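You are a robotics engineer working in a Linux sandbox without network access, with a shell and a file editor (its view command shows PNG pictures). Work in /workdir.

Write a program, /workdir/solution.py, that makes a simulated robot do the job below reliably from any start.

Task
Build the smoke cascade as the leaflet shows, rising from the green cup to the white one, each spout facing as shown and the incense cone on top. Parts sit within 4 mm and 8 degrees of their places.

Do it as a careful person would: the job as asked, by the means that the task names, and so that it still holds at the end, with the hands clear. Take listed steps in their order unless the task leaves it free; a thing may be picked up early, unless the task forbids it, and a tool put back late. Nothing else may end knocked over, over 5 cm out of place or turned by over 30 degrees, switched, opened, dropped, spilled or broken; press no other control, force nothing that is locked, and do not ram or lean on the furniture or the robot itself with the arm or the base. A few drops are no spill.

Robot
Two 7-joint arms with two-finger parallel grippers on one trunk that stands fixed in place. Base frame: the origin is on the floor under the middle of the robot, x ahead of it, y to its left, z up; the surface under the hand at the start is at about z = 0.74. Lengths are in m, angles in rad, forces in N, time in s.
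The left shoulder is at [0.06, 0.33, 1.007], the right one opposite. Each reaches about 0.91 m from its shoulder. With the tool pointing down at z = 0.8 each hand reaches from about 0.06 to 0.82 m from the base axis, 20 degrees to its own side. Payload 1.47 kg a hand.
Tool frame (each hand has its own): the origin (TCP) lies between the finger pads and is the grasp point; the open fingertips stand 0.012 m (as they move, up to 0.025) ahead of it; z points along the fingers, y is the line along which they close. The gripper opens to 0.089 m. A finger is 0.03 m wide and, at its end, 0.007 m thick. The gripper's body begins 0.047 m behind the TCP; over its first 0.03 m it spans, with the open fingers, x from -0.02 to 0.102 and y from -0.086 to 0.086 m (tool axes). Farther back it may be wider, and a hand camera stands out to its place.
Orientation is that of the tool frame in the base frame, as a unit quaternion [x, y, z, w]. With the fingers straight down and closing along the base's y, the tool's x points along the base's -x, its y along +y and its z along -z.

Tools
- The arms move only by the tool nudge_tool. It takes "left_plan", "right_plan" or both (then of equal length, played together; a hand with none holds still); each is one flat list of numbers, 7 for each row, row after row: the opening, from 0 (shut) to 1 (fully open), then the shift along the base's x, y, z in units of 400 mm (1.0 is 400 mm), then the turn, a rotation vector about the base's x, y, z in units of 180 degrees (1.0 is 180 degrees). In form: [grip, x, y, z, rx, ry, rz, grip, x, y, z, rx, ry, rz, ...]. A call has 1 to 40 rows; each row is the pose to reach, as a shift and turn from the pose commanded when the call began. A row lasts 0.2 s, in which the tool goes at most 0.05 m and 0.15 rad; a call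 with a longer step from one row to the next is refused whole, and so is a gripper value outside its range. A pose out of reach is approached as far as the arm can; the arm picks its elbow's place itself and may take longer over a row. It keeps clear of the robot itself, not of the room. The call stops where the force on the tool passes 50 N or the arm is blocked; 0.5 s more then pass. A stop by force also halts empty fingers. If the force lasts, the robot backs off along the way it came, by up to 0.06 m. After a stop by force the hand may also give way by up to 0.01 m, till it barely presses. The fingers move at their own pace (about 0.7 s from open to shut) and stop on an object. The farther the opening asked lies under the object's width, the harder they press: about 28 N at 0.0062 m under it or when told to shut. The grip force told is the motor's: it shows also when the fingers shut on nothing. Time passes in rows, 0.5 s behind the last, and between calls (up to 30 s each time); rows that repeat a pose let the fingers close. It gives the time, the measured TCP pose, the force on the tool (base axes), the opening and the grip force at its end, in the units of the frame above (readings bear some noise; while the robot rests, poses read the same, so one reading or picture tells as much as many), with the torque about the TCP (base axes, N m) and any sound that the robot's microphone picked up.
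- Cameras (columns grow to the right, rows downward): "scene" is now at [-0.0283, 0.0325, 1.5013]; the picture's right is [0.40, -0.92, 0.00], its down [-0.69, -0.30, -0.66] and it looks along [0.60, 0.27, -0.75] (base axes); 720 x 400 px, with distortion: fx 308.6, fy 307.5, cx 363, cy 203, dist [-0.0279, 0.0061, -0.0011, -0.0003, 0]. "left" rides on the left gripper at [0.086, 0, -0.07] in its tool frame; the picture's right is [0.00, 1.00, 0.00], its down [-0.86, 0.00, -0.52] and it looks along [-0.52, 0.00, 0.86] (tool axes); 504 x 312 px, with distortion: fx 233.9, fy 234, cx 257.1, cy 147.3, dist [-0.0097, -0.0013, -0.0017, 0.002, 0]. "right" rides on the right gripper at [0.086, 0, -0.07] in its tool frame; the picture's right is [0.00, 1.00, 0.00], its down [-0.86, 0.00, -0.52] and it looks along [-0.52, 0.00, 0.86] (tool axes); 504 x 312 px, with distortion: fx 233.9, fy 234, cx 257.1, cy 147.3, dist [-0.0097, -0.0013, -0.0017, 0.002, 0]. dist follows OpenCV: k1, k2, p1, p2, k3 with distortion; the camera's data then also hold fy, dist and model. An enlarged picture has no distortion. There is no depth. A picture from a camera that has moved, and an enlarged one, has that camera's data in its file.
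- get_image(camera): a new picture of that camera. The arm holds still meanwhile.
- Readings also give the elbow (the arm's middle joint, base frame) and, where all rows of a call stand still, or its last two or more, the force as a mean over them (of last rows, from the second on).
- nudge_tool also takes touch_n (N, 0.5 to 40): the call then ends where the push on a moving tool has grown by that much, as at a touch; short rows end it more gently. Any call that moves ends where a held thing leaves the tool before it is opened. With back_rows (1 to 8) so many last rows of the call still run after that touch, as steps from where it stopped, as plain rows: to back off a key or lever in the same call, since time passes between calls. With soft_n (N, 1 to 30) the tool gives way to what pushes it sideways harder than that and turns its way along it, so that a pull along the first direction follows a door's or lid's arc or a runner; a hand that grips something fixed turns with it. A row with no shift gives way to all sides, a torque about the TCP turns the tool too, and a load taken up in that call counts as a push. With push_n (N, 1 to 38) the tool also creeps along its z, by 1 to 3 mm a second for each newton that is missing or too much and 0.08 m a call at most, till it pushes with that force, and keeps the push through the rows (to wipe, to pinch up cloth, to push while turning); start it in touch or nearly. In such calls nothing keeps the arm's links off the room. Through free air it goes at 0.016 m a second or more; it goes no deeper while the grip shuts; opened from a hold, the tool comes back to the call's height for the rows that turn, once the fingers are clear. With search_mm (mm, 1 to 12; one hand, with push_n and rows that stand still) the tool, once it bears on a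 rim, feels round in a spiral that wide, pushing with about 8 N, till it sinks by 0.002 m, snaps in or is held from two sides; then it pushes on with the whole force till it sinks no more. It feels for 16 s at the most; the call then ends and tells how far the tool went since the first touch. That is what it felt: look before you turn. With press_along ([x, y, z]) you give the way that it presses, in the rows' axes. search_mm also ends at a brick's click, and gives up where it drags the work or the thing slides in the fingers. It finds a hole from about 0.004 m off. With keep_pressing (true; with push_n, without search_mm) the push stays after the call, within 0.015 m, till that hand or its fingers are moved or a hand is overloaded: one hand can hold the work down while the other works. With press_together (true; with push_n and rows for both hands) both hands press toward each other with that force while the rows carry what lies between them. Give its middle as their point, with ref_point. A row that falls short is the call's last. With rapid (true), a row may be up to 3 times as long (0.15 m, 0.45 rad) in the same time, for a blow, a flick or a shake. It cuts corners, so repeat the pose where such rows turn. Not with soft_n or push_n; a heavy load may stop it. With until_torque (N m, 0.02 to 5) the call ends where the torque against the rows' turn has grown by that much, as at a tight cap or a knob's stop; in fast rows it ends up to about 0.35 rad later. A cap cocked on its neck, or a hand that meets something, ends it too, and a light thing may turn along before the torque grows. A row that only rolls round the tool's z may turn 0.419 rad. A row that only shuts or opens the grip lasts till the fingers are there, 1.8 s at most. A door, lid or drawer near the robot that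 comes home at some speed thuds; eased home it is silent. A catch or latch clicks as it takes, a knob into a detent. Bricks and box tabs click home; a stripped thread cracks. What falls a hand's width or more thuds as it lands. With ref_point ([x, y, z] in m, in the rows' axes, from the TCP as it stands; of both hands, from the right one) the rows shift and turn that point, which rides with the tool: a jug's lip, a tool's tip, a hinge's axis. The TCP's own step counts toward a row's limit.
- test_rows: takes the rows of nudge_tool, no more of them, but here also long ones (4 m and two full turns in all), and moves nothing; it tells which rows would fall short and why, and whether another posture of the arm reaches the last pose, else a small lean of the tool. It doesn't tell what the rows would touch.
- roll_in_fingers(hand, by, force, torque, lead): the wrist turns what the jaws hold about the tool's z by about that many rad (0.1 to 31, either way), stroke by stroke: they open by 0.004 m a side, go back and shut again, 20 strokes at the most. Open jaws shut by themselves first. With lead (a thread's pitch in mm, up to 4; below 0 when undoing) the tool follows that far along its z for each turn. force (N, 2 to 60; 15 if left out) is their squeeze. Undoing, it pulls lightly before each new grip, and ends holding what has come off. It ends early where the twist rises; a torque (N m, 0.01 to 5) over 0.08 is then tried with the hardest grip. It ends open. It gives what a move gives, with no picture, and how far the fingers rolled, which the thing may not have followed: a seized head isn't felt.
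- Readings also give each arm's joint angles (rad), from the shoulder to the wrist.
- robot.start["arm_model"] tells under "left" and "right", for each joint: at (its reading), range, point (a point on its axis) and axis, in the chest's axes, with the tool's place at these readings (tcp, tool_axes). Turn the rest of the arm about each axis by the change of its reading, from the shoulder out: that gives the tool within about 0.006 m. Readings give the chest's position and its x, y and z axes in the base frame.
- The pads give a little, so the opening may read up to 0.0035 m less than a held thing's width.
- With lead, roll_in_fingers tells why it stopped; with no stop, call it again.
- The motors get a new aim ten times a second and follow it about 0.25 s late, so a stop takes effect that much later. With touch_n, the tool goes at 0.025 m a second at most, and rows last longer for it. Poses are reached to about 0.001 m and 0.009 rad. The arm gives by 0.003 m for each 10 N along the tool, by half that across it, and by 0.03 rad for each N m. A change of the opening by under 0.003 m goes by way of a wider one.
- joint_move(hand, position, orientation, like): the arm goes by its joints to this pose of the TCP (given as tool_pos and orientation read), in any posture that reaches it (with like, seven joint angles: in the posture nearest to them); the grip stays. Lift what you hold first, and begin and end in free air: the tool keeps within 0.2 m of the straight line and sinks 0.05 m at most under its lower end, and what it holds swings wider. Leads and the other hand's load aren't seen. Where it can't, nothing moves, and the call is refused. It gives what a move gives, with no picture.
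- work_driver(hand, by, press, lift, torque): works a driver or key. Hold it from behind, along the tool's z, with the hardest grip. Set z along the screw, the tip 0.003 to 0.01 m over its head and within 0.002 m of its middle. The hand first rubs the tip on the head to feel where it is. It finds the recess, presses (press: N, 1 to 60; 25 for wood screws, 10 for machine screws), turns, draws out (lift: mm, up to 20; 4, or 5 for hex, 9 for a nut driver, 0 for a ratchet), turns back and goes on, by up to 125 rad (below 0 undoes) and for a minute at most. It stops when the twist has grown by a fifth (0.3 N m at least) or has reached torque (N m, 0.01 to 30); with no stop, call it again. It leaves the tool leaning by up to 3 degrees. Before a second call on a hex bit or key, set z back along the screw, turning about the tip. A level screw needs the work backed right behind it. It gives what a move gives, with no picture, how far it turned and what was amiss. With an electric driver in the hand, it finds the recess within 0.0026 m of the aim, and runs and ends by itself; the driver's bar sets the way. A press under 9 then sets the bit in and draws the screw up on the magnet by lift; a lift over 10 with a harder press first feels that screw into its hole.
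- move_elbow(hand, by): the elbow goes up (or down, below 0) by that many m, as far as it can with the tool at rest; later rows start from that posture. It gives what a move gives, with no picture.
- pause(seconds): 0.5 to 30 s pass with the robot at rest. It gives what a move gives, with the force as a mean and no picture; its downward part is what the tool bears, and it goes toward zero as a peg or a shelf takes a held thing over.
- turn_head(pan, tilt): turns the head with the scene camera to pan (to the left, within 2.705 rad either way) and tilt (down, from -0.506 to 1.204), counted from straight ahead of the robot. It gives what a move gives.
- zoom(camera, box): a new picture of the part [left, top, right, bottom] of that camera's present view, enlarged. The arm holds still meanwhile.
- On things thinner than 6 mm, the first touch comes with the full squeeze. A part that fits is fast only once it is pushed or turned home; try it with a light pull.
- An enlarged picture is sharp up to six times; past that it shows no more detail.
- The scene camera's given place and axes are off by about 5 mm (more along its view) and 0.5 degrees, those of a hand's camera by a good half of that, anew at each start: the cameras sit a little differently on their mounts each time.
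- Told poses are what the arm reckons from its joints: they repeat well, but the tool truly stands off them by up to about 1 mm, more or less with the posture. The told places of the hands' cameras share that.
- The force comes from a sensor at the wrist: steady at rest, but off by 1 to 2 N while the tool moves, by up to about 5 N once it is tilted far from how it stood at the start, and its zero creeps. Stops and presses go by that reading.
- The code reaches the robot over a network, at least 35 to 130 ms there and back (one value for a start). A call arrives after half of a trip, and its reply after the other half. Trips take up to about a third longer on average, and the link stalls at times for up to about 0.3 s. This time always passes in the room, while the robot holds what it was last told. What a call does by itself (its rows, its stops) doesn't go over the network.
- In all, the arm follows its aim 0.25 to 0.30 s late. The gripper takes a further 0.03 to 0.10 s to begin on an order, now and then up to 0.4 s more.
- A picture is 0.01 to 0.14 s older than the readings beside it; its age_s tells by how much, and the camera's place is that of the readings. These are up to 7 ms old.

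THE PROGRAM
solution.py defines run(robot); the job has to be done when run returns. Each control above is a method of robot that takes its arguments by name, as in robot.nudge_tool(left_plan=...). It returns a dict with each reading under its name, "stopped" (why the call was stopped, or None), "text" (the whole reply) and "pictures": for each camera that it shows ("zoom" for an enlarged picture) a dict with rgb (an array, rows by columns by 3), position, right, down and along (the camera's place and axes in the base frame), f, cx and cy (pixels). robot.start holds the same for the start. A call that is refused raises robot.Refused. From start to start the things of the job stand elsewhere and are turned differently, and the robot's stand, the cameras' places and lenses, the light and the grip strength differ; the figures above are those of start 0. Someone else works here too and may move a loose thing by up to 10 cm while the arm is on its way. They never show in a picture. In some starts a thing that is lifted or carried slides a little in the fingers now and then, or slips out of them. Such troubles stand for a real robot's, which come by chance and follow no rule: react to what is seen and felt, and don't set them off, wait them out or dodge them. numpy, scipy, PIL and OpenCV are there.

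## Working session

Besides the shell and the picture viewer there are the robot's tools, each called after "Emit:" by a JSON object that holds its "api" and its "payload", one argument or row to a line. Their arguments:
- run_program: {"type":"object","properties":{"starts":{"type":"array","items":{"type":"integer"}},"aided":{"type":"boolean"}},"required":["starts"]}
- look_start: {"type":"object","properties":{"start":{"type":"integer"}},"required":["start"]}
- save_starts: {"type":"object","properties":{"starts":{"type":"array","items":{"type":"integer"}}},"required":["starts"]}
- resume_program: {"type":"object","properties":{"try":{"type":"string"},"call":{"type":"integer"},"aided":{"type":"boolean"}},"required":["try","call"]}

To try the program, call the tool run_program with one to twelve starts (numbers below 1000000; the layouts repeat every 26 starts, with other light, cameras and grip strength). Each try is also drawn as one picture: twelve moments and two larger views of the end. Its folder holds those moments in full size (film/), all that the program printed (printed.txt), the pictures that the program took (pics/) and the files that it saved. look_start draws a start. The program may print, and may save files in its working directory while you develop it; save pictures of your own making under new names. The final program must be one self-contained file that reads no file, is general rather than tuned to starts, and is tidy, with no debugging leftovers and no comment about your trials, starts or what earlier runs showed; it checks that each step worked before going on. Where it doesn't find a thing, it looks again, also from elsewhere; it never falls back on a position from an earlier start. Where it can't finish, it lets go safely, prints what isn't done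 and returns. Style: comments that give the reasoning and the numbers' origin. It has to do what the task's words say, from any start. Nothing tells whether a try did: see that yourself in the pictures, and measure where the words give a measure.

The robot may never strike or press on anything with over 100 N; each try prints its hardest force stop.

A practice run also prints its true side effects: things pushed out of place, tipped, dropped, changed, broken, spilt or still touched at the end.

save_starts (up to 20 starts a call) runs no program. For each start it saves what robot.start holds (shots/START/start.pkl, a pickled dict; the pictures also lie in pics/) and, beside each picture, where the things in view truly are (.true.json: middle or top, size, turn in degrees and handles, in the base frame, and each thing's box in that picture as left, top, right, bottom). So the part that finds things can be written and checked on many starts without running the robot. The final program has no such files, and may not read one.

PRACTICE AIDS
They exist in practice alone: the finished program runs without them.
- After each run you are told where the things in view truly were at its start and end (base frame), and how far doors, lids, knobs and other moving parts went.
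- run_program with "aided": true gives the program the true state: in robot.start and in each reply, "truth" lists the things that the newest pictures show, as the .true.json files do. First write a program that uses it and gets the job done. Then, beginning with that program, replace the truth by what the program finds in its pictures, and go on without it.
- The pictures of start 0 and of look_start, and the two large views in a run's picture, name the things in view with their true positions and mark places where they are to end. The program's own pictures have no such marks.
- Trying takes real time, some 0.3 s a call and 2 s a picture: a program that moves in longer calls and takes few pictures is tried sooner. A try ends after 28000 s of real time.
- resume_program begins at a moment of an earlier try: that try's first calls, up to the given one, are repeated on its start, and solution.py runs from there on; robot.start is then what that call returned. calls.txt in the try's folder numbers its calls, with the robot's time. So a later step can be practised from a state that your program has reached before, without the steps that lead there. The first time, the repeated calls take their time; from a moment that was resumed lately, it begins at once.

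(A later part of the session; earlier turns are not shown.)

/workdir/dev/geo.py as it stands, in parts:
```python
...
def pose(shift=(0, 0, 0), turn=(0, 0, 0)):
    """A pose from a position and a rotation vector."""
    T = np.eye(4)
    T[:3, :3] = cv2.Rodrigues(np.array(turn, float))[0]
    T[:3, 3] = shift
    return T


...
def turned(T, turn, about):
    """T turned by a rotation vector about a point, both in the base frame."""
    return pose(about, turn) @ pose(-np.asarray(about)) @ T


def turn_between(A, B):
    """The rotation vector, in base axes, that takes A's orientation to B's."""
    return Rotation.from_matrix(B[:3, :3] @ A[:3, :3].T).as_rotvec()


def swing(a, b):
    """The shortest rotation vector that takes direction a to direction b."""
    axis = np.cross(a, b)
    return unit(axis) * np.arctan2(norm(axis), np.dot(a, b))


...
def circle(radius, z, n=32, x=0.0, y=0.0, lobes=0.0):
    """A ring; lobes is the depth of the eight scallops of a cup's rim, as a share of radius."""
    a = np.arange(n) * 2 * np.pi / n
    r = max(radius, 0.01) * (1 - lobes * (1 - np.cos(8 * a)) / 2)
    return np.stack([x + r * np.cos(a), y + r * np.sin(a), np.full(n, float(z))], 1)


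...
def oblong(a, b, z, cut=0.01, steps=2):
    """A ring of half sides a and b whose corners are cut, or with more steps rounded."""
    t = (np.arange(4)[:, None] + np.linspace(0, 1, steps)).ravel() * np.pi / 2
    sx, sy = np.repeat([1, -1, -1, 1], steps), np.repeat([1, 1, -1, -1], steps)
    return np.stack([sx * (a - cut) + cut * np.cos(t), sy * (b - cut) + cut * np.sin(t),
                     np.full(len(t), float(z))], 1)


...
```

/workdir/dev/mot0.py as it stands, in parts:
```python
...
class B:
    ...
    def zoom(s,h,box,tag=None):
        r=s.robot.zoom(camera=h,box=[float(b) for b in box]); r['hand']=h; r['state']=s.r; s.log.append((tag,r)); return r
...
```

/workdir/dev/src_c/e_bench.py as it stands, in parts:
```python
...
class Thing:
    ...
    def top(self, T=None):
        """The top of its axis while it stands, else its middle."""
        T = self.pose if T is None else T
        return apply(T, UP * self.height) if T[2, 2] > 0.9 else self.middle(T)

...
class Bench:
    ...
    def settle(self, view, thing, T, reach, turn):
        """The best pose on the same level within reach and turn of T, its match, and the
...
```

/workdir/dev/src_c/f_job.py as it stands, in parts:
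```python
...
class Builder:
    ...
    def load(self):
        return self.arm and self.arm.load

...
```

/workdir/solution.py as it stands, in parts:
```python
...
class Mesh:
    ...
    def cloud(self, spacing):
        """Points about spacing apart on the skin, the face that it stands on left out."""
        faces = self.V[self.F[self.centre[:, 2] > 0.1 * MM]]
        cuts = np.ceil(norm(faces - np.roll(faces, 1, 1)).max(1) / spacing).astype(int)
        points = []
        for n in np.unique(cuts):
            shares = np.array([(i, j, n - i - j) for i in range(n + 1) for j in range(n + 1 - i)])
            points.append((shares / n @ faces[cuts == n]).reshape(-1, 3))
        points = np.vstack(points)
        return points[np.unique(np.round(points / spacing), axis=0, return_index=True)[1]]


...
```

```bash
cd /workdir/dev; cat > src/a_geo.py <<'EOF'
"""Builds the smoke cascade: four stems and cups in the basin, then the collar and the cone.

The cameras give no depth, but each thing has a known shape and rests on a known level. So it is
found by laying the outline of its model on the edges of a picture: roughly from the head, then
to a millimetre or two from the hand that is to work there. A part is looked at before it is
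taken, between the fingers and after it is let go, and it is felt home by the force at the wrist.
What has been moved or dropped is sought, stood up if need be, and fitted anew.

Lengths are in m and angles in rad, unless they are marked otherwise. A pose is a 4 x 4 matrix.
A thing's own frame has its origin under its middle, on the face that it stands on, and z up.
"""

import collections
import contextlib
import copy
import itertools
import operator

import cv2
import numpy as np
from scipy.spatial import cKDTree
from scipy.spatial.transform import Rotation

MM = 0.001
DEG = np.pi / 180
UP = np.array([0.0, 0.0, 1.0])
first, second = operator.itemgetter(0), operator.itemgetter(1)


# ---------------------------------------------------------------- poses

def pose(shift=(0, 0, 0), turn=(0, 0, 0)):
    """A pose from a position and a rotation vector."""
    T = np.eye(4)
    T[:3, :3] = cv2.Rodrigues(np.array(turn, float))[0]
    T[:3, 3] = shift
    return T


def upright(x, y, z, yaw=0.0):
    return pose((x, y, z), (0, 0, yaw))


def inv(T):
    back = np.eye(4)
    back[:3, :3] = T[:3, :3].T
    back[:3, 3] = -T[:3, :3].T @ T[:3, 3]
    return back


def apply(T, points):
    return np.asarray(points) @ T[:3, :3].T + T[:3, 3]


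def shifted(T, by):
    T = T.copy()
    T[:3, 3] += by
    return T


def turned(T, turn, about):
    """T turned by a rotation vector about a point, both in the base frame."""
    return pose(about, turn) @ pose(-np.asarray(about)) @ T


def turn_between(A, B):
    """The rotation vector, in base axes, that takes A's orientation to B's."""
    return Rotation.from_matrix(B[:3, :3] @ A[:3, :3].T).as_rotvec()


def apart(A, B):
    """The distance and the angle between two poses."""
    return np.array([norm((A - B)[:3, 3]), norm(turn_between(A, B))])


def swing(a, b):
    """The shortest rotation vector that takes direction a to direction b."""
    axis = np.cross(a, b)
    return unit(axis) * np.arctan2(norm(axis), np.dot(a, b))


def yaw_of(T):
    return np.arctan2(T[1, 0] - T[0, 1], T[0, 0] + T[1, 1])


def lean_of(T):
    return np.arccos(np.clip(T[2, 2], -1, 1))


def stands(T):
    return lean_of(T) < DEG


def wrap(angle, period=2 * np.pi):
    return (angle + period / 2) % period - period / 2


def norm(v):
    return np.linalg.norm(v, axis=-1)


def unit(v):
    return v / np.maximum(norm(v), 1e-12)[..., None]


def grid(*axes):
    return np.stack(np.meshgrid(*axes, indexing="ij"), -1).reshape(-1, len(axes))


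def level_grid(reach, step):
    steps = np.arange(-round(reach / step), round(reach / step) + 1) * step
    return grid(steps, steps, [0.0])


def ball(centre, radius):
    """Six points that span a ball."""
    return centre + np.vstack([np.eye(3), -np.eye(3)]) * radius


# ---------------------------------------------------------------- meshes

class Mesh:
    """Skins stretched over stacks of rings, and lines drawn on them (all given in mm). An edge
    whose faces meet at more than sharp degrees is a crease, which shows from every side."""

    def __init__(self, stacks, lines=(), sharp=60):
        vertices, faces, count = [], [], 0
        for stack in stacks:
            stack = np.array(stack, float)
            index = count + np.arange(stack[..., 0].size).reshape(stack.shape[:2])
            a, b = index[:-1], np.roll(index, -1, 1)[:-1]
            d, c = index[1:], np.roll(index, -1, 1)[1:]
            faces += [np.stack(t, -1).reshape(-1, 3) for t in ((a, b, c), (a, c, d))]
            vertices.append(stack.reshape(-1, 3))
            count += index.size
        lines = np.array(lines, float).reshape(-1, 3)
        self.V = np.vstack(vertices + [lines]) * MM
        self.F = np.vstack(faces)
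        self.lines = count + np.arange(len(lines)).reshape(-1, 2)
        corners = self.V[self.F]
        cross = np.cross(corners[:, 1] - corners[:, 0], corners[:, 2] - corners[:, 0])
        self.normal = cross / np.maximum(norm(cross), 1e-30)[:, None]
        self.centre = corners.mean(1)
        # After sorting, the two faces that share an edge follow each other.
        ends = np.sort(self.F[:, [0, 1, 1, 2, 2, 0]].reshape(-1, 2), 1)
        order = np.lexsort(ends.T)
        pair = np.flatnonzero((ends[order[1:]] == ends[order[:-1]]).all(1))
        self.edges = ends[order[pair]]
        self.sides = np.stack([order[pair] // 3, order[pair + 1] // 3], 1)
        self.crease = self.normal[self.sides].prod(1).sum(1) < np.cos(sharp * DEG)

    def moved(self, T):
        mesh = copy.copy(self)
        mesh.V, mesh.centre = apply(T, self.V), apply(T, self.centre)
        mesh.normal = self.normal @ T[:3, :3].T
        return mesh

    def facing(self, eye):
        return ((eye - self.centre) * self.normal).sum(1) > 0

    def hides(self, eye, points):
        """Which of the points this mesh covers as seen from eye (all in its own frame). A face
        has to be 0.4 mm nearer than a point, so that it doesn't hide its own edges."""
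        front = self.facing(eye)
        a, b, c = (self.V[self.F[front, k]] - eye for k in range(3))
        rays = points - eye
        hit = np.ones((len(rays), len(a)), bool)
        for p, q in ((a, b), (b, c), (c, a)):
            hit &= rays @ np.cross(p, q).T <= 0
        ray, face = np.nonzero(hit)
        normal = self.normal[front][face]
        share = (normal * a[face]).sum(1) / ((normal * rays[ray]).sum(1) - 1e-15)
        hidden = np.zeros(len(rays), bool)
        hidden[ray[(share > 0) & ((1 - share) * norm(rays[ray]) > 0.4 * MM)]] = True
        return hidden

    def cloud(self, spacing):
        """Points about spacing apart on the skin, the face that it stands on left out."""
        faces = self.V[self.F[self.centre[:, 2] > 0.1 * MM]]
        cuts = np.ceil(norm(faces - np.roll(faces, 1, 1)).max(1) / spacing).astype(int)
        points = []
        for n in np.unique(cuts):
            shares = np.array([(i, j, n - i - j) for i in range(n + 1) for j in range(n + 1 - i)])
            points.append((shares / n @ faces[cuts == n]).reshape(-1, 3))
        points = np.vstack(points)
        return points[np.unique(np.round(points / spacing), axis=0, return_index=True)[1]]


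def circle(radius, z, n=32, x=0.0, y=0.0, lobes=0.0):
    """A ring; lobes is the depth of the eight scallops of a cup's rim, as a share of radius."""
    a = np.arange(n) * 2 * np.pi / n
    r = max(radius, 0.01) * (1 - lobes * (1 - np.cos(8 * a)) / 2)
    return np.stack([x + r * np.cos(a), y + r * np.sin(a), np.full(n, float(z))], 1)


def square(half, z, n=32, x=0.0, y=0.0):
    ring = circle(1, 0, n)
    return ring / np.abs(ring).max(1, keepdims=True) * half + [x, y, z]


def oblong(a, b, z, cut=0.01, steps=2):
    """A ring of half sides a and b whose corners are cut, or with more steps rounded."""
    t = (np.arange(4)[:, None] + np.linspace(0, 1, steps)).ravel() * np.pi / 2
    sx, sy = np.repeat([1, -1, -1, 1], steps), np.repeat([1, 1, -1, -1], steps)
    return np.stack([sx * (a - cut) + cut * np.cos(t), sy * (b - cut) + cut * np.sin(t),
                     np.full(len(t), float(z))], 1)


def capped(rings):
    """A stack of rings with both ends closed."""
    def shrunk(ring):
        return ring.mean(0) + (ring - ring.mean(0)) * 1e-3

    rings = [np.array(ring, float) for ring in rings]
    return [shrunk(rings[0])] + rings + [shrunk(rings[-1])]


def block(x0, x1, y0, y1, z0, z1):
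    return capped([[(x0, y0, z), (x1, y0, z), (x1, y1, z), (x0, y1, z)] for z in (z0, z1)])


def lathe(profile, n=32):
    """The stack of a round body, from its profile as (radius, height)."""
    return [circle(r, z, n) for r, z in profile]


def loop(points):
    return list(zip(points, np.roll(points, -1, 0)))
EOF
cat > src/b_models.py <<'EOF'


# ---------------------------------------------------------------- the kit

TABLE = 0.74                    # the height of the work surface, from the robot's description

# All sizes of the kit are in mm, measured in enlarged pictures of it.
STEM_FOOT = 8.0                 # a stem's foot over the table, in the holder as in the basin
BASIN_FLOOR = 4.0
SOCKET_TOP = 28.0               # the mouths of the basin's sockets
CUP_DEPTH = 11.0                # how far a stem enters a cup's foot
CUP_RIM = 32.3
COLLAR_SEAT = 18.0              # where the collar's foot rests in the white cup
COLLAR_TOP = 27.3
POCKET_FLOOR = 21.3             # where the cone's foot rests in the collar
SLOTS = (-69, -23, 23, 69)      # the holes along the holder

# The leaflet's steps, lowest tier first: the stem and its length, its socket in the basin's frame,
# the cup and its radius, and the way its spout faces in that frame. Each of the upper three spouts
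# points at the cup below it.
Tier = collections.namedtuple("Tier", "stem length socket cup radius spout")
TIERS = (Tier("shortest", 50, (44, -18), "green", 29.0, -90 * DEG),
         Tier("short", 74, (0, -18), "yellow", 27.2, 0.0),
         Tier("long", 98, (0, 26), "blue", 25.4, -90 * DEG),
         Tier("longest", 122, (-44, 26), "white", 23.6, 0.0))


def basin_mesh():
    """A dish with four round sockets, each with a square hole that widens at its mouth."""
    dish = lathe([(0, 0), (80, 0), (84, 8), (87, 18.5), (86.4, 19.9), (85, 20.5), (83.6, 19.9),
                  (83, 18.5), (78, 8), (72, BASIN_FLOOR), (0, BASIN_FLOOR)], 48)
    sockets = [[circle(16, BASIN_FLOOR, 32, x, y), circle(14.15, SOCKET_TOP, 32, x, y),
                square(8, SOCKET_TOP, 32, x, y), square(6.2, SOCKET_TOP - 2, 32, x, y),
                square(6.2, STEM_FOOT, 32, x, y)] for x, y in (tier.socket for tier in TIERS)]
    return Mesh([dish] + sockets, sharp=40)


def holder_mesh():
    """A wooden block with the mouths of its four holes drawn on top."""
    mouths = [line for x in SLOTS for line in loop(oblong(8, 8, 24.01)[::2] + [x, 0, 0])]
    return Mesh([block(-95, 95, -25, 25, 0, 24)], mouths)


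def leaflet_mesh():
    """A 420 x 300 board that leans back by 30 degrees, with the frames of its pictures."""
    def on_board(y, up, out=0.0):
        return np.array([up * 0.5 - out * 0.866, y, up * 0.866 + out * 0.5 + 3])

    corners = (-210, 0), (-210, 300), (210, 300), (210, 0)
    board = capped([[on_board(y, up, out) for y, up in corners] for out in (-4, 0)])
    frames = [(on_board(-200, up, 0.1), on_board(200, up, 0.1)) for up in (95, 182.5, 271)]
    return Mesh([board], frames)


def stem_mesh(length):
    """A bar 12 mm square, with all edges bevelled by 1.2 mm."""
    rings = (oblong(4.8, 4.8, 0), oblong(6, 6, 1.2, 1.2),
             oblong(6, 6, length - 1.2, 1.2), oblong(4.8, 4.8, length))
    return Mesh([capped(rings)], loop(rings[1]) + loop(rings[2]))


def cup_mesh(R):
    """A scalloped bowl of radius R on a foot with a square hole; its spout points along x."""
    def gutter(x, half, low, high):
        side = [(half, low), (half, high), (half - 2.5, high), (half - 2.5, low + 1.9)]
        return [(x, y, z) for y, z in side] + [(x, -y, z) for y, z in side[::-1]]

    n = 48
    foot = [circle(0, CUP_DEPTH, n), square(6.2, CUP_DEPTH, n), square(6.2, 2, n),
            square(8, 0, n), circle(13.1, 0, n), circle(13.1, 12, n)]
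    # Radius, height and the share of the scallops' depth: up the outside and down the inside.
    wall = [(R - 3.5, 19.3, 0.4), (R - 0.3, 24, 0.83), (R, CUP_RIM - 1.1, 1),
            (R - 0.33, CUP_RIM - 0.33, 1), (R - 1.1, CUP_RIM, 1), (R - 1.9, CUP_RIM, 1),
            (R - 2.67, CUP_RIM - 0.33, 1), (R - 3, CUP_RIM - 1.1, 1), (R - 4, 25, 0.6),
            (R - 8, 20, 0), (0, 16, 0)]
    bowl = [circle(r, z, n, lobes=0.07 * share) for r, z, share in wall]
    spout = capped([gutter(R - 3, 6.5, 21.5, 31.35), gutter(R + 11, 5.05, 21.25, 25.2)])
    return Mesh([foot + bowl, spout])


def collar_mesh():
    """A waisted brass sleeve with the cone's pocket on top."""
    return Mesh([lathe([(0, 0), (11.2, 0), (11.2, 2.4), (9.85, 4.2), (9.85, 12.2), (12.05, 15.1),
                        (12.05, COLLAR_TOP), (9.4, COLLAR_TOP), (8.25, COLLAR_TOP - 1.3),
                        (8.25, POCKET_FLOOR), (2.95, POCKET_FLOOR), (2.95, 1)])], sharp=45)


def cone_mesh():
    return Mesh([lathe([(0, 0), (7.53, 0), (7.53, 17.2), (5.5, 27.5), (1.2, 36.6), (0, 36.6)])])


def fingertip(width):
    """How far ahead of the TCP the fingers end. They swing on links 55 mm long, which gives
    the 12 to 25 mm of the robot's description."""
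    return np.sqrt(0.055 ** 2 - (width / 2 - 0.009) ** 2) - 0.0305


def finger_mesh(width, linkage=False):
    """Both fingers in the tool frame, as the hand's camera shows them: the pad, its plate, the
    bar that backs it and, where it only matters what they hide, a block for the linkage."""
    def plate(half, z0, z1, y0, y1, corner):
        x, z, _ = oblong(half, (z1 - z0) / 2, 0, corner, 5).T
        return capped([np.stack([x, np.full(len(x), y), (z0 + z1) / 2 - z], 1) for y in (y0, y1)])

    face, tip = width / 2 / MM, fingertip(width) / MM
    finger = [plate(15.3, tip - 38, tip - 1, face + 0.08, face + 2, 5),
              plate(15.35, tip - 40, tip, face + 2, face + 6.9, 3.5),
              plate(7.4, tip - 50, tip - 8.2, face + 6.9, face + 13.8, 5.5)]
    if linkage:
        finger.append(block(-15, 15, face + 3, face + 45, -80, tip - 34))
    return Mesh(finger + [np.array(stack) * [-1, -1, 1] for stack in finger])
EOF
cat > src/c_vision.py <<'EOF'


# ---------------------------------------------------------------- pictures
# A body is a (mesh, pose). A shot is a (view, mesh, the bodies that may hide some of it).

def camera_pose(picture):
    """The camera's pose; its told axes are rounded, so they are squared up."""
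    T = pose(picture["position"])
    u, _, vt = np.linalg.svd(np.stack([picture[k] for k in ("right", "down", "along")], 1))
    T[:3, :3] = u @ vt
    return T


def box_round(camera, T, points):
    """The zoom box, of the picture's own shape, that shows the points from camera pose T.
    It enlarges six times at most, since there is no more detail to be had."""
    size = np.array(camera["rgb"].shape[1::-1])
    q = apply(inv(T), points)
    uv = q[:, :2] / np.maximum(q[:, 2:], 0.01) * camera["f"] + [camera["cx"], camera["cy"]]
    low, high = np.clip(uv.min(0), 0, size), np.clip(uv.max(0), 0, size)
    half = size / 2 * np.clip(((high - low) / size).max(), 1 / 6, 1)
    middle = np.clip((low + high) / 2, half, size - half)
    return np.r_[middle - half, middle + half].tolist()


def sample(image, uv):
    """An image's values at pixel positions of any shape; zero outside."""
    flat = uv.astype(np.float32, copy=False).reshape(-1, uv.shape[-2], 2)
    rows = 30000                # OpenCV takes fewer than 2 ** 15 rows at a time
    pieces = [cv2.remap(image, flat[i:i + rows], None, cv2.INTER_LINEAR)
              for i in range(0, len(flat), rows)]
    return np.concatenate(pieces).reshape(uv.shape[:-1] + image.shape[2:])


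class View:
    """An enlarged, hence undistorted, picture and the camera's pose for it."""

    def __init__(self, picture, T):
        self.T, self.eye = T, T[:3, 3]
        self.f, self.centre = picture["f"], np.array([picture["cx"], picture["cy"]])
        self.rgb = picture["rgb"].astype(np.float32)
        self.soft = cv2.GaussianBlur(self.rgb, (0, 0), 0.7)     # less the grain of single pixels
        self.size = np.array(self.rgb.shape[1::-1])
        self.hand = []          # bodies: the fingers and what they hold
        self.fields = {}        # what field() has worked out, by blur
        self.grain = 1.0        # scales the contrast under which an edge counts as faint
        self.free = np.full(self.rgb.shape[:2], 1e3, np.float32)    # px from edges struck out

    def project(self, points):
        q = (points - self.eye) @ self.T[:3, :3]
        return q[..., :2] / np.maximum(q[..., 2:], 0.01) * self.f + self.centre

    def shows(self, points):
        uv = self.project(points)
        return ((uv > 3) & (uv < self.size - 4)).all(-1)

    def scale(self, point):
        """Pixels to the metre at that point."""
        return self.f / max((point - self.eye) @ self.T[:3, 2], 0.05)

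    def without(self, outlines, margin):
        """This view with all edges struck out that lie within margin of the outlines."""
        view, free = copy.copy(self), np.ones(self.free.shape, np.uint8)
        for points in outlines:
            for point in points[self.shows(points)]:
                centre = [int(x) for x in self.project(point).round()]
                cv2.circle(free, centre, round(margin * self.scale(point)), 0, -1)
        view.fields, view.free = {}, cv2.distanceTransform(free, cv2.DIST_L2, 3)
        return view

    def field(self, blur):
        """The direction of the colour edges at that blur (px), as cos and sin of twice the
        angle: near length 1 on an edge, whether faint or strong, near 0 on a plain surface."""
        blur = 1.3 ** round(np.log(max(blur, 0.8)) / np.log(1.3))   # few steps, to be used again
        if blur not in self.fields:
            image = cv2.GaussianBlur(self.rgb, (0, 0), blur)
            # So scaled, a slope reads as the step in grey levels across the edge.
            gx, gy = (cv2.Sobel(image, cv2.CV_32F, *d) * np.float32(0.3 * np.hypot(blur, 1))
                      for d in ((1, 0), (0, 1)))
            xx, yy, xy = (gx * gx).mean(2), (gy * gy).mean(2), (gx * gy).mean(2)
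            # A camera's grain is a few grey levels, and more where the picture is bright.
            faint = self.grain * (2.5 + 0.025 * image.mean(2))
            strength = (self.free > blur) / (xx + yy + faint ** 2)
            self.fields[blur] = np.dstack([xx - yy, 2 * xy]) * strength[..., None]
        return self.fields[blur]

    def colour(self, points):
        """The median colour at those points, as logarithms of red, green and blue."""
        points = points[self.shows(points)]
        if not len(points):
            return np.zeros(3)
        return np.log(np.median(sample(self.rgb, self.project(points)), 0) + 5)


def in_sight(eye, points, bodies):
    seen = np.ones(len(points), bool)
    for mesh, T in bodies:
        seen[seen] = ~mesh.hides(apply(inv(T), eye), apply(inv(T), points[seen]))
    return seen


def outline(view, mesh, T, bodies=(), count=400):
    """Of count points, evenly spread on the edges of a mesh at pose T, those that are in sight,
    and the edges' normals in the picture."""
    eye = apply(inv(T), view.eye)
    front = mesh.facing(eye)[mesh.sides]
    drawn = (front[:, 0] != front[:, 1]) | (mesh.crease & front.any(1))
    ends = mesh.V[np.vstack([mesh.edges[drawn], mesh.lines])]
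    along = np.diff(view.project(apply(T, ends)), axis=1)[:, 0]
    length = np.minimum(norm(along), 2000)      # px; an edge may run on behind the camera
    total = np.cumsum(length)
    marks = (np.arange(count) + 0.5) / count * total[-1]
    k = np.searchsorted(total, marks)
    share = ((total[k] - marks) / length[k])[:, None]
    own = ends[k, 0] * share + ends[k, 1] * (1 - share)
    points = apply(T, own)
    seen = ~mesh.hides(eye, own)
    seen[seen] = in_sight(view.eye, points[seen], bodies)
    return points[seen], unit(along[k[seen]])[:, ::-1] * [1, -1]


def agreement(view, points, normals, blur, shifts=np.zeros((1, 3))):
    """How well the picture's edges run along an outline, for each shift of it: 1 if all of it
    lies on clear edges of its own direction, about 0 on a plain or evenly grained surface."""
    q = ((points - view.eye) @ view.T[:3, :3]).astype(np.float32)
    d = (shifts @ view.T[:3, :3]).astype(np.float32)
    scale = np.float32(view.f) / (q[:, 2] + d[:, 2:])
    uv = np.dstack([(q[:, k] + d[:, k:k + 1]) * scale + np.float32(view.centre[k]) for k in (0, 1)])
    twice = np.stack([normals[:, 0] ** 2 - normals[:, 1] ** 2, 2 * normals.prod(1)], 1)
    # All directions get about the same say, so a stem's short ends count as much as its sides.
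    weight = 1 / (1.1 + twice @ twice.mean(0))
    wanted = np.float32(twice.T * weight / weight.sum()).T.ravel()
    return sample(view.field(blur), uv).reshape(len(d), -1) @ wanted


def search(view, mesh, poses, shifts, step, bodies=(), count=150):
    """The agreement for every pose (rows) and shift (columns). The shifts are about step apart,
    so the edges are blurred to be felt from nearly half a step away."""
    scores = np.zeros((len(poses), len(shifts)))
    for row, T in zip(scores, poses):
        points, normals = outline(view, mesh, T, bodies, count)
        if len(points) > count / 15:
            blur = 0.4 * step * view.scale(points.mean(0))
            row[:] = agreement(view, points, normals, blur, shifts)
    return scores


def best_of(shots, poses, shifts, step):
    scores = sum(search(view, mesh, poses, shifts, step, bodies) for view, mesh, bodies in shots)
    i, j = np.unravel_index(scores.argmax(), scores.shape)
    return shifted(poses[i], shifts[j])


def nearest_edges(view, uv, normals, window):
    """The offsets (px) along the normals to the nearest clear colour edges, and their weights."""
    s = np.arange(-window - 1, window + 1.01, 0.5)
    line = uv[:, None] + normals[:, None] * s[:, None]
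    aside = normals[:, None, ::-1] * [1.5, -1.5]
    profile = sum(cv2.remap(view.soft, (line + k * aside).astype(np.float32), None, cv2.INTER_CUBIC,
                            borderMode=cv2.BORDER_REPLICATE) for k in (-1, 0, 1)) / 3
    slope = norm(profile[:, 2:] - profile[:, :-2]) / np.sqrt(3)     # grey levels a pixel
    left, middle, right, s = slope[:, :-2], slope[:, 1:-1], slope[:, 2:], s[2:-2]
    # A slope under 1.5 is grain. From 10 on it is plainly an edge, and the nearest such one wins.
    peak = (middle >= right) & (middle > left)
    merit = peak * np.minimum(middle, 10) * np.exp(-0.8 * (s / window) ** 2)
    at = np.arange(len(uv)), merit.argmax(1)
    a, b, c = left[at], middle[at], right[at]
    offset = s[at[1]] + np.clip(0.25 * (a - c) / (a - 2 * b + c - 1e-9), -0.5, 0.5)
    return offset, (merit[at] > 0) * (b > 1.5) * b * b / (b * b + 9)


def fit(shots, T, frame, slack, expected=None):
    """The pose near T that lays the outlines of the shots on the edges of their pictures. slack
    says how far it may shift along and turn about the axes of frame, as standard deviations
    from the expected pose (T, unless given). Edges are sought in a narrowing window."""
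    home = inv(frame) @ (T if expected is None else expected)
    axes, stiffness = frame[:3, :3].T, 1 / np.maximum(slack, 1e-6) ** 2
    for window in (1.5 * MM, 1.0 * MM, 0.7 * MM, 0.5 * MM, 0.5 * MM):
        rows = []
        for view, mesh, bodies in shots:
            points, normals = outline(view, mesh, T, bodies)
            inside = view.shows(points)
            points, normals = points[inside], normals[inside]
            if len(points) < 10:
                continue
            uv, width = view.project(points), max(2.0, window * view.scale(points.mean(0)))
            moves = list(axes) + [np.cross(axis, points - frame[:3, 3]) for axis in axes]
            slopes = [((view.project(points + 1e-6 * move) - uv) * normals).sum(1) * 1e6
                      for move in moves]
            edges = nearest_edges(view, uv, normals, width)
            rows.append(np.column_stack([*slopes, *edges, np.full(len(uv), width)]))
        if not rows:
            break
        rows = np.vstack(rows)
        J, (offset, weight, width) = rows[:, :6], rows[:, 6:].T
        gone = inv(frame) @ T @ inv(home)
        gone = np.r_[gone[:3, 3], turn_between(np.eye(4), gone)]
        w = weight
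        for _ in range(8):      # least squares; Cauchy's weights shed the edges of other things
            change = np.linalg.solve(J.T @ (J * w[:, None]) + np.diag(stiffness),
                                     J.T @ (w * offset) - stiffness * gone)
            w = weight / (1 + ((offset - J @ change) / (0.25 * width)) ** 2)
        T = frame @ pose(change[:3], change[3:]) @ inv(frame) @ T
    return T


def match(view, mesh, T, bodies=()):
    """The agreement to a quarter of a millimetre, and the share of the outline that shows."""
    whole = len(outline(view, mesh, T)[0])
    points, normals = outline(view, mesh, T, bodies)
    inside = view.shows(points)
    if inside.any():
        inside &= sample(view.free, view.project(points)) > 2
    if inside.sum() < 10:
        return 0.0, 0.0
    blur = 0.25 * MM * view.scale(points.mean(0))
    return agreement(view, points[inside], normals[inside], blur)[0], inside.sum() / whole
EOF
cat > src/d_arm.py <<'EOF'


# ---------------------------------------------------------------- the arms
# A cloud holds points on the things, with how far each may be off as a fourth column.

WIDEST = 0.0888     # the gripper's full opening, as it reads
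PLAY = 0.0035       # each open finger's distance from a part: more than a close look is off by
SQUEEZE = 0.005     # asked under a part's width: about 20 N, since 0.0062 gives 28 N
DOWN = pose(turn=(0, np.pi, 0))     # fingers straight down, closing along y
# The hand camera in the tool frame, as the robot tells it.
MOUNT = pose((0.086, 0, -0.0703), (0, -31.13 * DEG, 0)) @ pose(turn=(0, 0, np.pi / 2))


class Trouble(Exception):
    """A step did not work; the message says what was seen or felt."""


def tool_at(point, yaw, tilt=0.0):
    """A tool pose with the fingers down. They point away from the camera's side by tilt,
    and at yaw 0 the camera rides on the robot's side."""
    return pose(point, (0, 0, yaw)) @ pose(turn=(0, -tilt, 0)) @ DOWN


def pinch(point, yaw, tilt, width, offset, depth):
    """Such a pose that has the point between the pads, offset from their middle and at depth
    from the fingertips."""
    return tool_at(point, yaw, tilt) @ pose((offset, 0, depth - fingertip(width)))


def hull(narrow, wide):
    """Boxes in the tool frame (low and high corners; y for one side) that hold the gripper
    at all openings from narrow to wide. The sizes (mm) are from side views of it."""
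    y0, y1, tip = narrow / 2 / MM, wide / 2 / MM, fingertip(narrow) / MM
    boxes = np.array([(-15.5, 15.5, y0, y1 + 7, tip - 40, tip),         # plate
                      (-8, 8, y0, y1 + 14, tip - 50, tip - 8),          # its backing
                      (-15, 15, y0, y1 + 20, -60, tip - 36),            # the linkage, in steps
                      (-15, 15, y0, y1 + 34, -80, tip - 46),
                      (-10, 10, y0, y1 + 53, -90, tip - 53),
                      (-25, 35, -55, 55, -100, -43),                    # body
                      (-42, 42, -55, 55, -250, -100),                   # body and wrist
                      (-60, -30, -20, 20, -122, -82),                   # plug
                      (70, 115, -16, 16, -102, -62),                    # camera
                      (35, 85, -6, 6, -130, -88)]) * MM                 # its strut
    return boxes[:, 0::2], boxes[:, 1::2]


def lowest(T, boxes):
    """The height over the table of such boxes and their mirror images, at pose T."""
    middle, half = (boxes[1] + boxes[0]) / 2, (boxes[1] - boxes[0]) / 2
    lower_side = middle @ T[2, :3] - 2 * np.maximum(middle[:, 1] * T[2, 1], 0)
    return (lower_side - half @ np.abs(T[2, :3])).min() + T[2, 3] - TABLE


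def gap(T, boxes, cloud):
    """Their least distance from a cloud, counted up to 0.03 m, and their height over the table."""
    middles, halves = (boxes[1] + boxes[0]) / 2, (boxes[1] - boxes[0]) / 2
    least, height = 0.03, lowest(T, boxes)
    near = cloud[cloud[:, 2] + cloud[:, 3] > TABLE + height - least]
    x, y, z = apply(inv(T), near[:, :3]).T
    for m, h in zip(middles, halves):
        across = np.maximum(abs(x - m[0]) - h[0], abs(abs(y) - m[1]) - h[1])
        least = np.min(np.maximum(across, abs(z - m[2]) - h[2]) - near[:, 3], initial=least)
    return least, height


def hand_gap(T, narrow, wide, cloud):
    """The same for the gripper. Past 35 degrees of tilt the wrist's joints come low too; they
    lie 0.19 to 0.32 m behind the TCP and stand out by 0.12 m, to a side that varies."""
    gaps = [gap(T, hull(narrow, wide), cloud)]
    if T[2, 2] > -np.cos(35 * DEG):
        gaps.append(gap(T, np.array([[(-0.12, -0.12, -0.32)], [(0.12, 0.12, -0.19)]]), cloud))
    return np.min(gaps, 0)


def blocked(eye, point, cloud):
    """Whether a cloud comes within 4 mm of the line of sight, short of its last 10 mm."""
    way, to = unit(eye - point), cloud[:, :3] - point
    along = to @ way
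    return bool(((along > 0.01) & ((to * to).sum(1) - along ** 2 < 0.004 ** 2)).any())


class Arm:
    def __init__(self, robot, side):
        self.robot, self.side, self.reply = robot, side, robot.start
        self.sign = 1 if side == "left" else -1
        self.shoulder = np.array([0.06, 0.33 * self.sign, 1.007])   # from the robot's description
        # It rests high and out to its side, clear of the other arm and of the head's view.
        self.rest = tool_at((0.26, 0.52 * self.sign, 1.09), 0.76 * self.sign + np.pi)
        self.mount = MOUNT          # the camera's true place on the tool, once measured
        self.offset = np.zeros(3)   # between the tool's place by the camera and by the readings
        self.aim = self.measured()  # the commanded pose, from which rows are counted
        self.opening = self.width()             # the commanded opening
        self.load, self.grip = None, None       # the held part and its pose in the tool frame
        self.failed = []            # (pose, cost): it didn't get there, or had no view or hold

    # ------------------------------------------------------------ what it feels

    def reading(self, name):
        return self.reply[f"{self.side}_{name}"]

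    def width(self):
        return self.reading("width")

    def force(self):
        return np.array(self.reading("wrist_force"))

    def squeezes(self):
        """Empty fingers get to the opening that was asked, and then the motor rests."""
        return self.reading("gripper_force") > 3 and self.width() > self.opening + 0.8 * MM

    def measured(self):
        return pose(self.reading("tool_pos") + self.offset,
                    Rotation.from_quat(self.reading("orientation")).as_rotvec())

    def held(self):
        """The pose of its load."""
        return self.aim @ self.grip

    # ------------------------------------------------------------ what it can do

    def posture(self, T):
        """The reach to spare at pose T, and the last joint's turn there (0 with the camera on
        the far side). From the arm's model: the wrist lies 0.247 m behind the TCP and 0.076 m
        off the tool's axis, and 0.2 to 0.649 m from the shoulder."""
        z = T[:3, 2]
        span = T[:3, 3] - 0.247 * z - self.shoulder
        out = unit(span - (span @ z) * z)
        reach = norm(span - 0.076 * out)
        return min(0.649 - reach, reach - 0.2), np.arctan2(-out @ T[:3, 1], out @ T[:3, 0])

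    def reaches(self, T, spare=0.01):
        """The last joint stops at 3.05 rad; the rest of that is for the elbow's own drift."""
        reach, roll = self.posture(T)
        return reach > spare and abs(roll) < 2.7

    def roll_to(self, T):
        return abs(self.posture(T)[1] - self.posture(self.aim)[1])

    def room(self, T, cloud):
        """The gap of the hand and its load to the things at pose T, and to the table."""
        gaps = [hand_gap(T, self.width(), self.width(), cloud)]
        if self.load:
            gaps.append(gap(T @ self.grip, (self.load.corners[:1], self.load.corners[-1:]), cloud))
        return np.min(gaps, 0)

    def failures_near(self, T):
        return sum(cost for F, cost in self.failed if (apart(T, F) < (0.06, 0.2)).all())

    def line(self, A, B, step=0.04, turn_step=0.13):
        """Poses on the straight way from A to B, turning the way round that the wrist can.
        The steps stay under a row's limits of 0.05 m and 0.15 rad."""
        def angles(T):
            lean = swing(-UP, T[:3, 2])
            bearing = np.arctan2(*(T[:3, 3] - self.shoulder)[1::-1])
            roll = self.posture(T)[1]
            if abs(roll) > 2.7:     # near half a turn, only the joint's reading tells which way
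                joint = -self.sign * self.reading("joint angles")[6]
                roll = joint + wrap(roll - joint)
            return lean, yaw_of(pose(turn=-lean) @ T @ DOWN), bearing - roll

        (lean0, yaw0, free0), (lean1, yaw1, free1) = angles(A), angles(B)
        turn = free1 - free0 + wrap(yaw1 - yaw0 - free1 + free0)
        way, tilt = B[:3, 3] - A[:3, 3], lean1 - lean0
        n = int(max(norm(way) / step, np.hypot(turn, norm(tilt)) / turn_step)) + 1
        return [pose(A[:3, 3] + way * t, lean0 + tilt * t) @ pose(turn=UP * (yaw0 + turn * t))
                @ DOWN for t in np.arange(1, n + 1) / n]

    # ------------------------------------------------------------ moving

    def nudge(self, poses, **options):
        """One call of nudge_tool, in its units of 0.4 m and half a turn."""
        grip = np.clip(self.opening / WIDEST, 0, 1)
        rows = [(grip, *(T - self.aim)[:3, 3] / 0.4, *turn_between(self.aim, T) / np.pi)
                for T in poses]
        options[f"{self.side}_plan"] = np.ravel(rows).tolist()
        self.reply = self.robot.nudge_tool(**options)

    def move(self, T, step=0.04):
        """Straight to T through free air; the last row is repeated to let the arm settle. Poses
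        are reached to 1 mm and 0.01 rad, so five times that means that something is amiss."""
        poses = self.line(self.aim, T, step) + [T]
        for piece in (poses[i:i + 40] for i in range(0, len(poses), 40)):
            self.nudge(piece)
            self.aim, why = piece[-1], self.reply["stopped"]
            if why or (apart(self.measured(), self.aim) > (5 * MM, 0.05)).any():
                self.reply = self.robot.pause(seconds=1)
                self.aim = self.measured()
                if self.load and not self.squeezes():
                    # The stop comes 0.5 s late, by when the hand has gone on by up to 0.1 m.
                    back = (poses[0] - self.aim)[:3, 3]
                    back = unit(back) * min(norm(back), 0.1)
                    self.load.last = self.load.middle(self.held()) + back
                    raise Trouble(f"the {self.load.name} has slipped out of the fingers")
                self.failed.append((T, 10))
                raise Trouble(f"the {self.side} arm: {why or 'it fell short'}")
            if self.load:
                self.load.last = self.load.middle(self.held())

    def rise(self, by, step=0.04):
        self.move(shifted(self.aim, UP * by), step)

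    def ready(self):
        """Goes by its joints to a pose high before the shoulder, with the upper arm straight
        up. On straight ways the elbow wanders, till the first joint may meet its stop."""
        self.reply = self.robot.joint_move(
            hand=self.side, position=[0.53, 0.33 * self.sign, 1.07], orientation=[1, 0, 0, 0],
            like=[0, 0, 0, 1.78, 0, 1.4, 0])
        self.aim = self.measured()

    def lower(self, depth, force):
        """Down by depth or until something pushes back by force; returns what is left of depth."""
        T = shifted(self.aim, -UP * depth)
        self.nudge(self.line(self.aim, T, 3 * MM), touch_n=force)
        left = self.measured()[2, 3] - T[2, 3]
        self.aim = shifted(T, UP * left) if self.reply["stopped"] else T
        return left

    def ease(self, height, zero):
        """Feels its way straight up or down to a height of the TCP, and returns how far it
        stayed short. Aiming 2.5 mm ahead pushes with 4 to 5 N, and downward it goes on till that
        is resisted. The hand gives way to side forces (counted from zero) by 0.3 mm a newton,
        about as the arm itself does; where it sticks it rocks a little, as with a tight peg."""
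        rocking = np.array([(0, 0, 0), (0, 0, 0), (1, 0, 0), (-1.5, 1, 0), (0.5, -2, 0)]) * 0.7 * MM
        way, ahead, stalls = np.sign(height - self.aim[2, 3]), 2.5 * MM, 0
        left = (height - self.measured()[2, 3]) * way
        while left > -ahead * (way < 0) and stalls < (len(rocking) if left > 1.5 * MM else 1):
            side = (self.force() - zero) * [1, 1, 0]
            T = shifted(self.aim, side * 0.3 * MM * (norm(side) > 0.4) + rocking[stalls])
            T[2, 3] = height + way * (ahead - left)
            self.move(T)
            before, left = left, (height - self.measured()[2, 3]) * way
            stalls = stalls + 1 if before - left < 0.6 * MM else 0
        return left

    def open_to(self, width):
        self.opening = min(width, WIDEST)
        self.nudge([self.aim] * 2)

    # ------------------------------------------------------------ its camera

    def look(self, points):
        """A picture of these points. Its camera data are finer than the tool's readings, so
        the tool's pose is taken from them."""
        box = box_round(self.robot.start["pictures"][self.side], self.aim @ self.mount, points)
        picture = self.robot.zoom(camera=self.side, box=box)["pictures"]["zoom"]
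        self.aim = camera_pose(picture) @ inv(MOUNT)
        self.offset = self.aim[:3, 3] - self.reading("tool_pos")
        view = View(picture, self.aim @ self.mount)
        view.hand = [(finger_mesh(self.width(), linkage=True), self.aim)]
        if self.load:
            view.hand.append((self.load.mesh, self.held()))
        return view

    def calibrate(self):
        """Measures how the camera sits on its mount, from the fingers at three openings. It is
        said to be off by about 3 mm and 0.3 degrees; the search goes four times as far."""
        shots, fingers = [], grid((-0.02, 0.02), (-0.05, 0.05), (-0.005, 0.026))
        for width in (0.014, 0.04, 0.066):
            self.open_to(width)
            view = self.look(apply(self.aim, fingers))
            view.T, view.eye = MOUNT, MOUNT[:3, 3]
            shots.append((view, finger_mesh(self.width()), ()))
        T = best_of(shots, [np.eye(4)], grid(*[np.arange(-13, 14) * MM] * 3), MM)
        T = fit(shots, T, MOUNT, np.r_[[5 * MM] * 3, [0.3 * DEG] * 3], np.eye(4))
        good = np.mean([match(view, mesh, T)[0] for view, mesh, _ in shots]) > 0.35
        if good:
            self.mount = inv(T) @ MOUNT
        return good
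EOF
```

```text
(no output)
```

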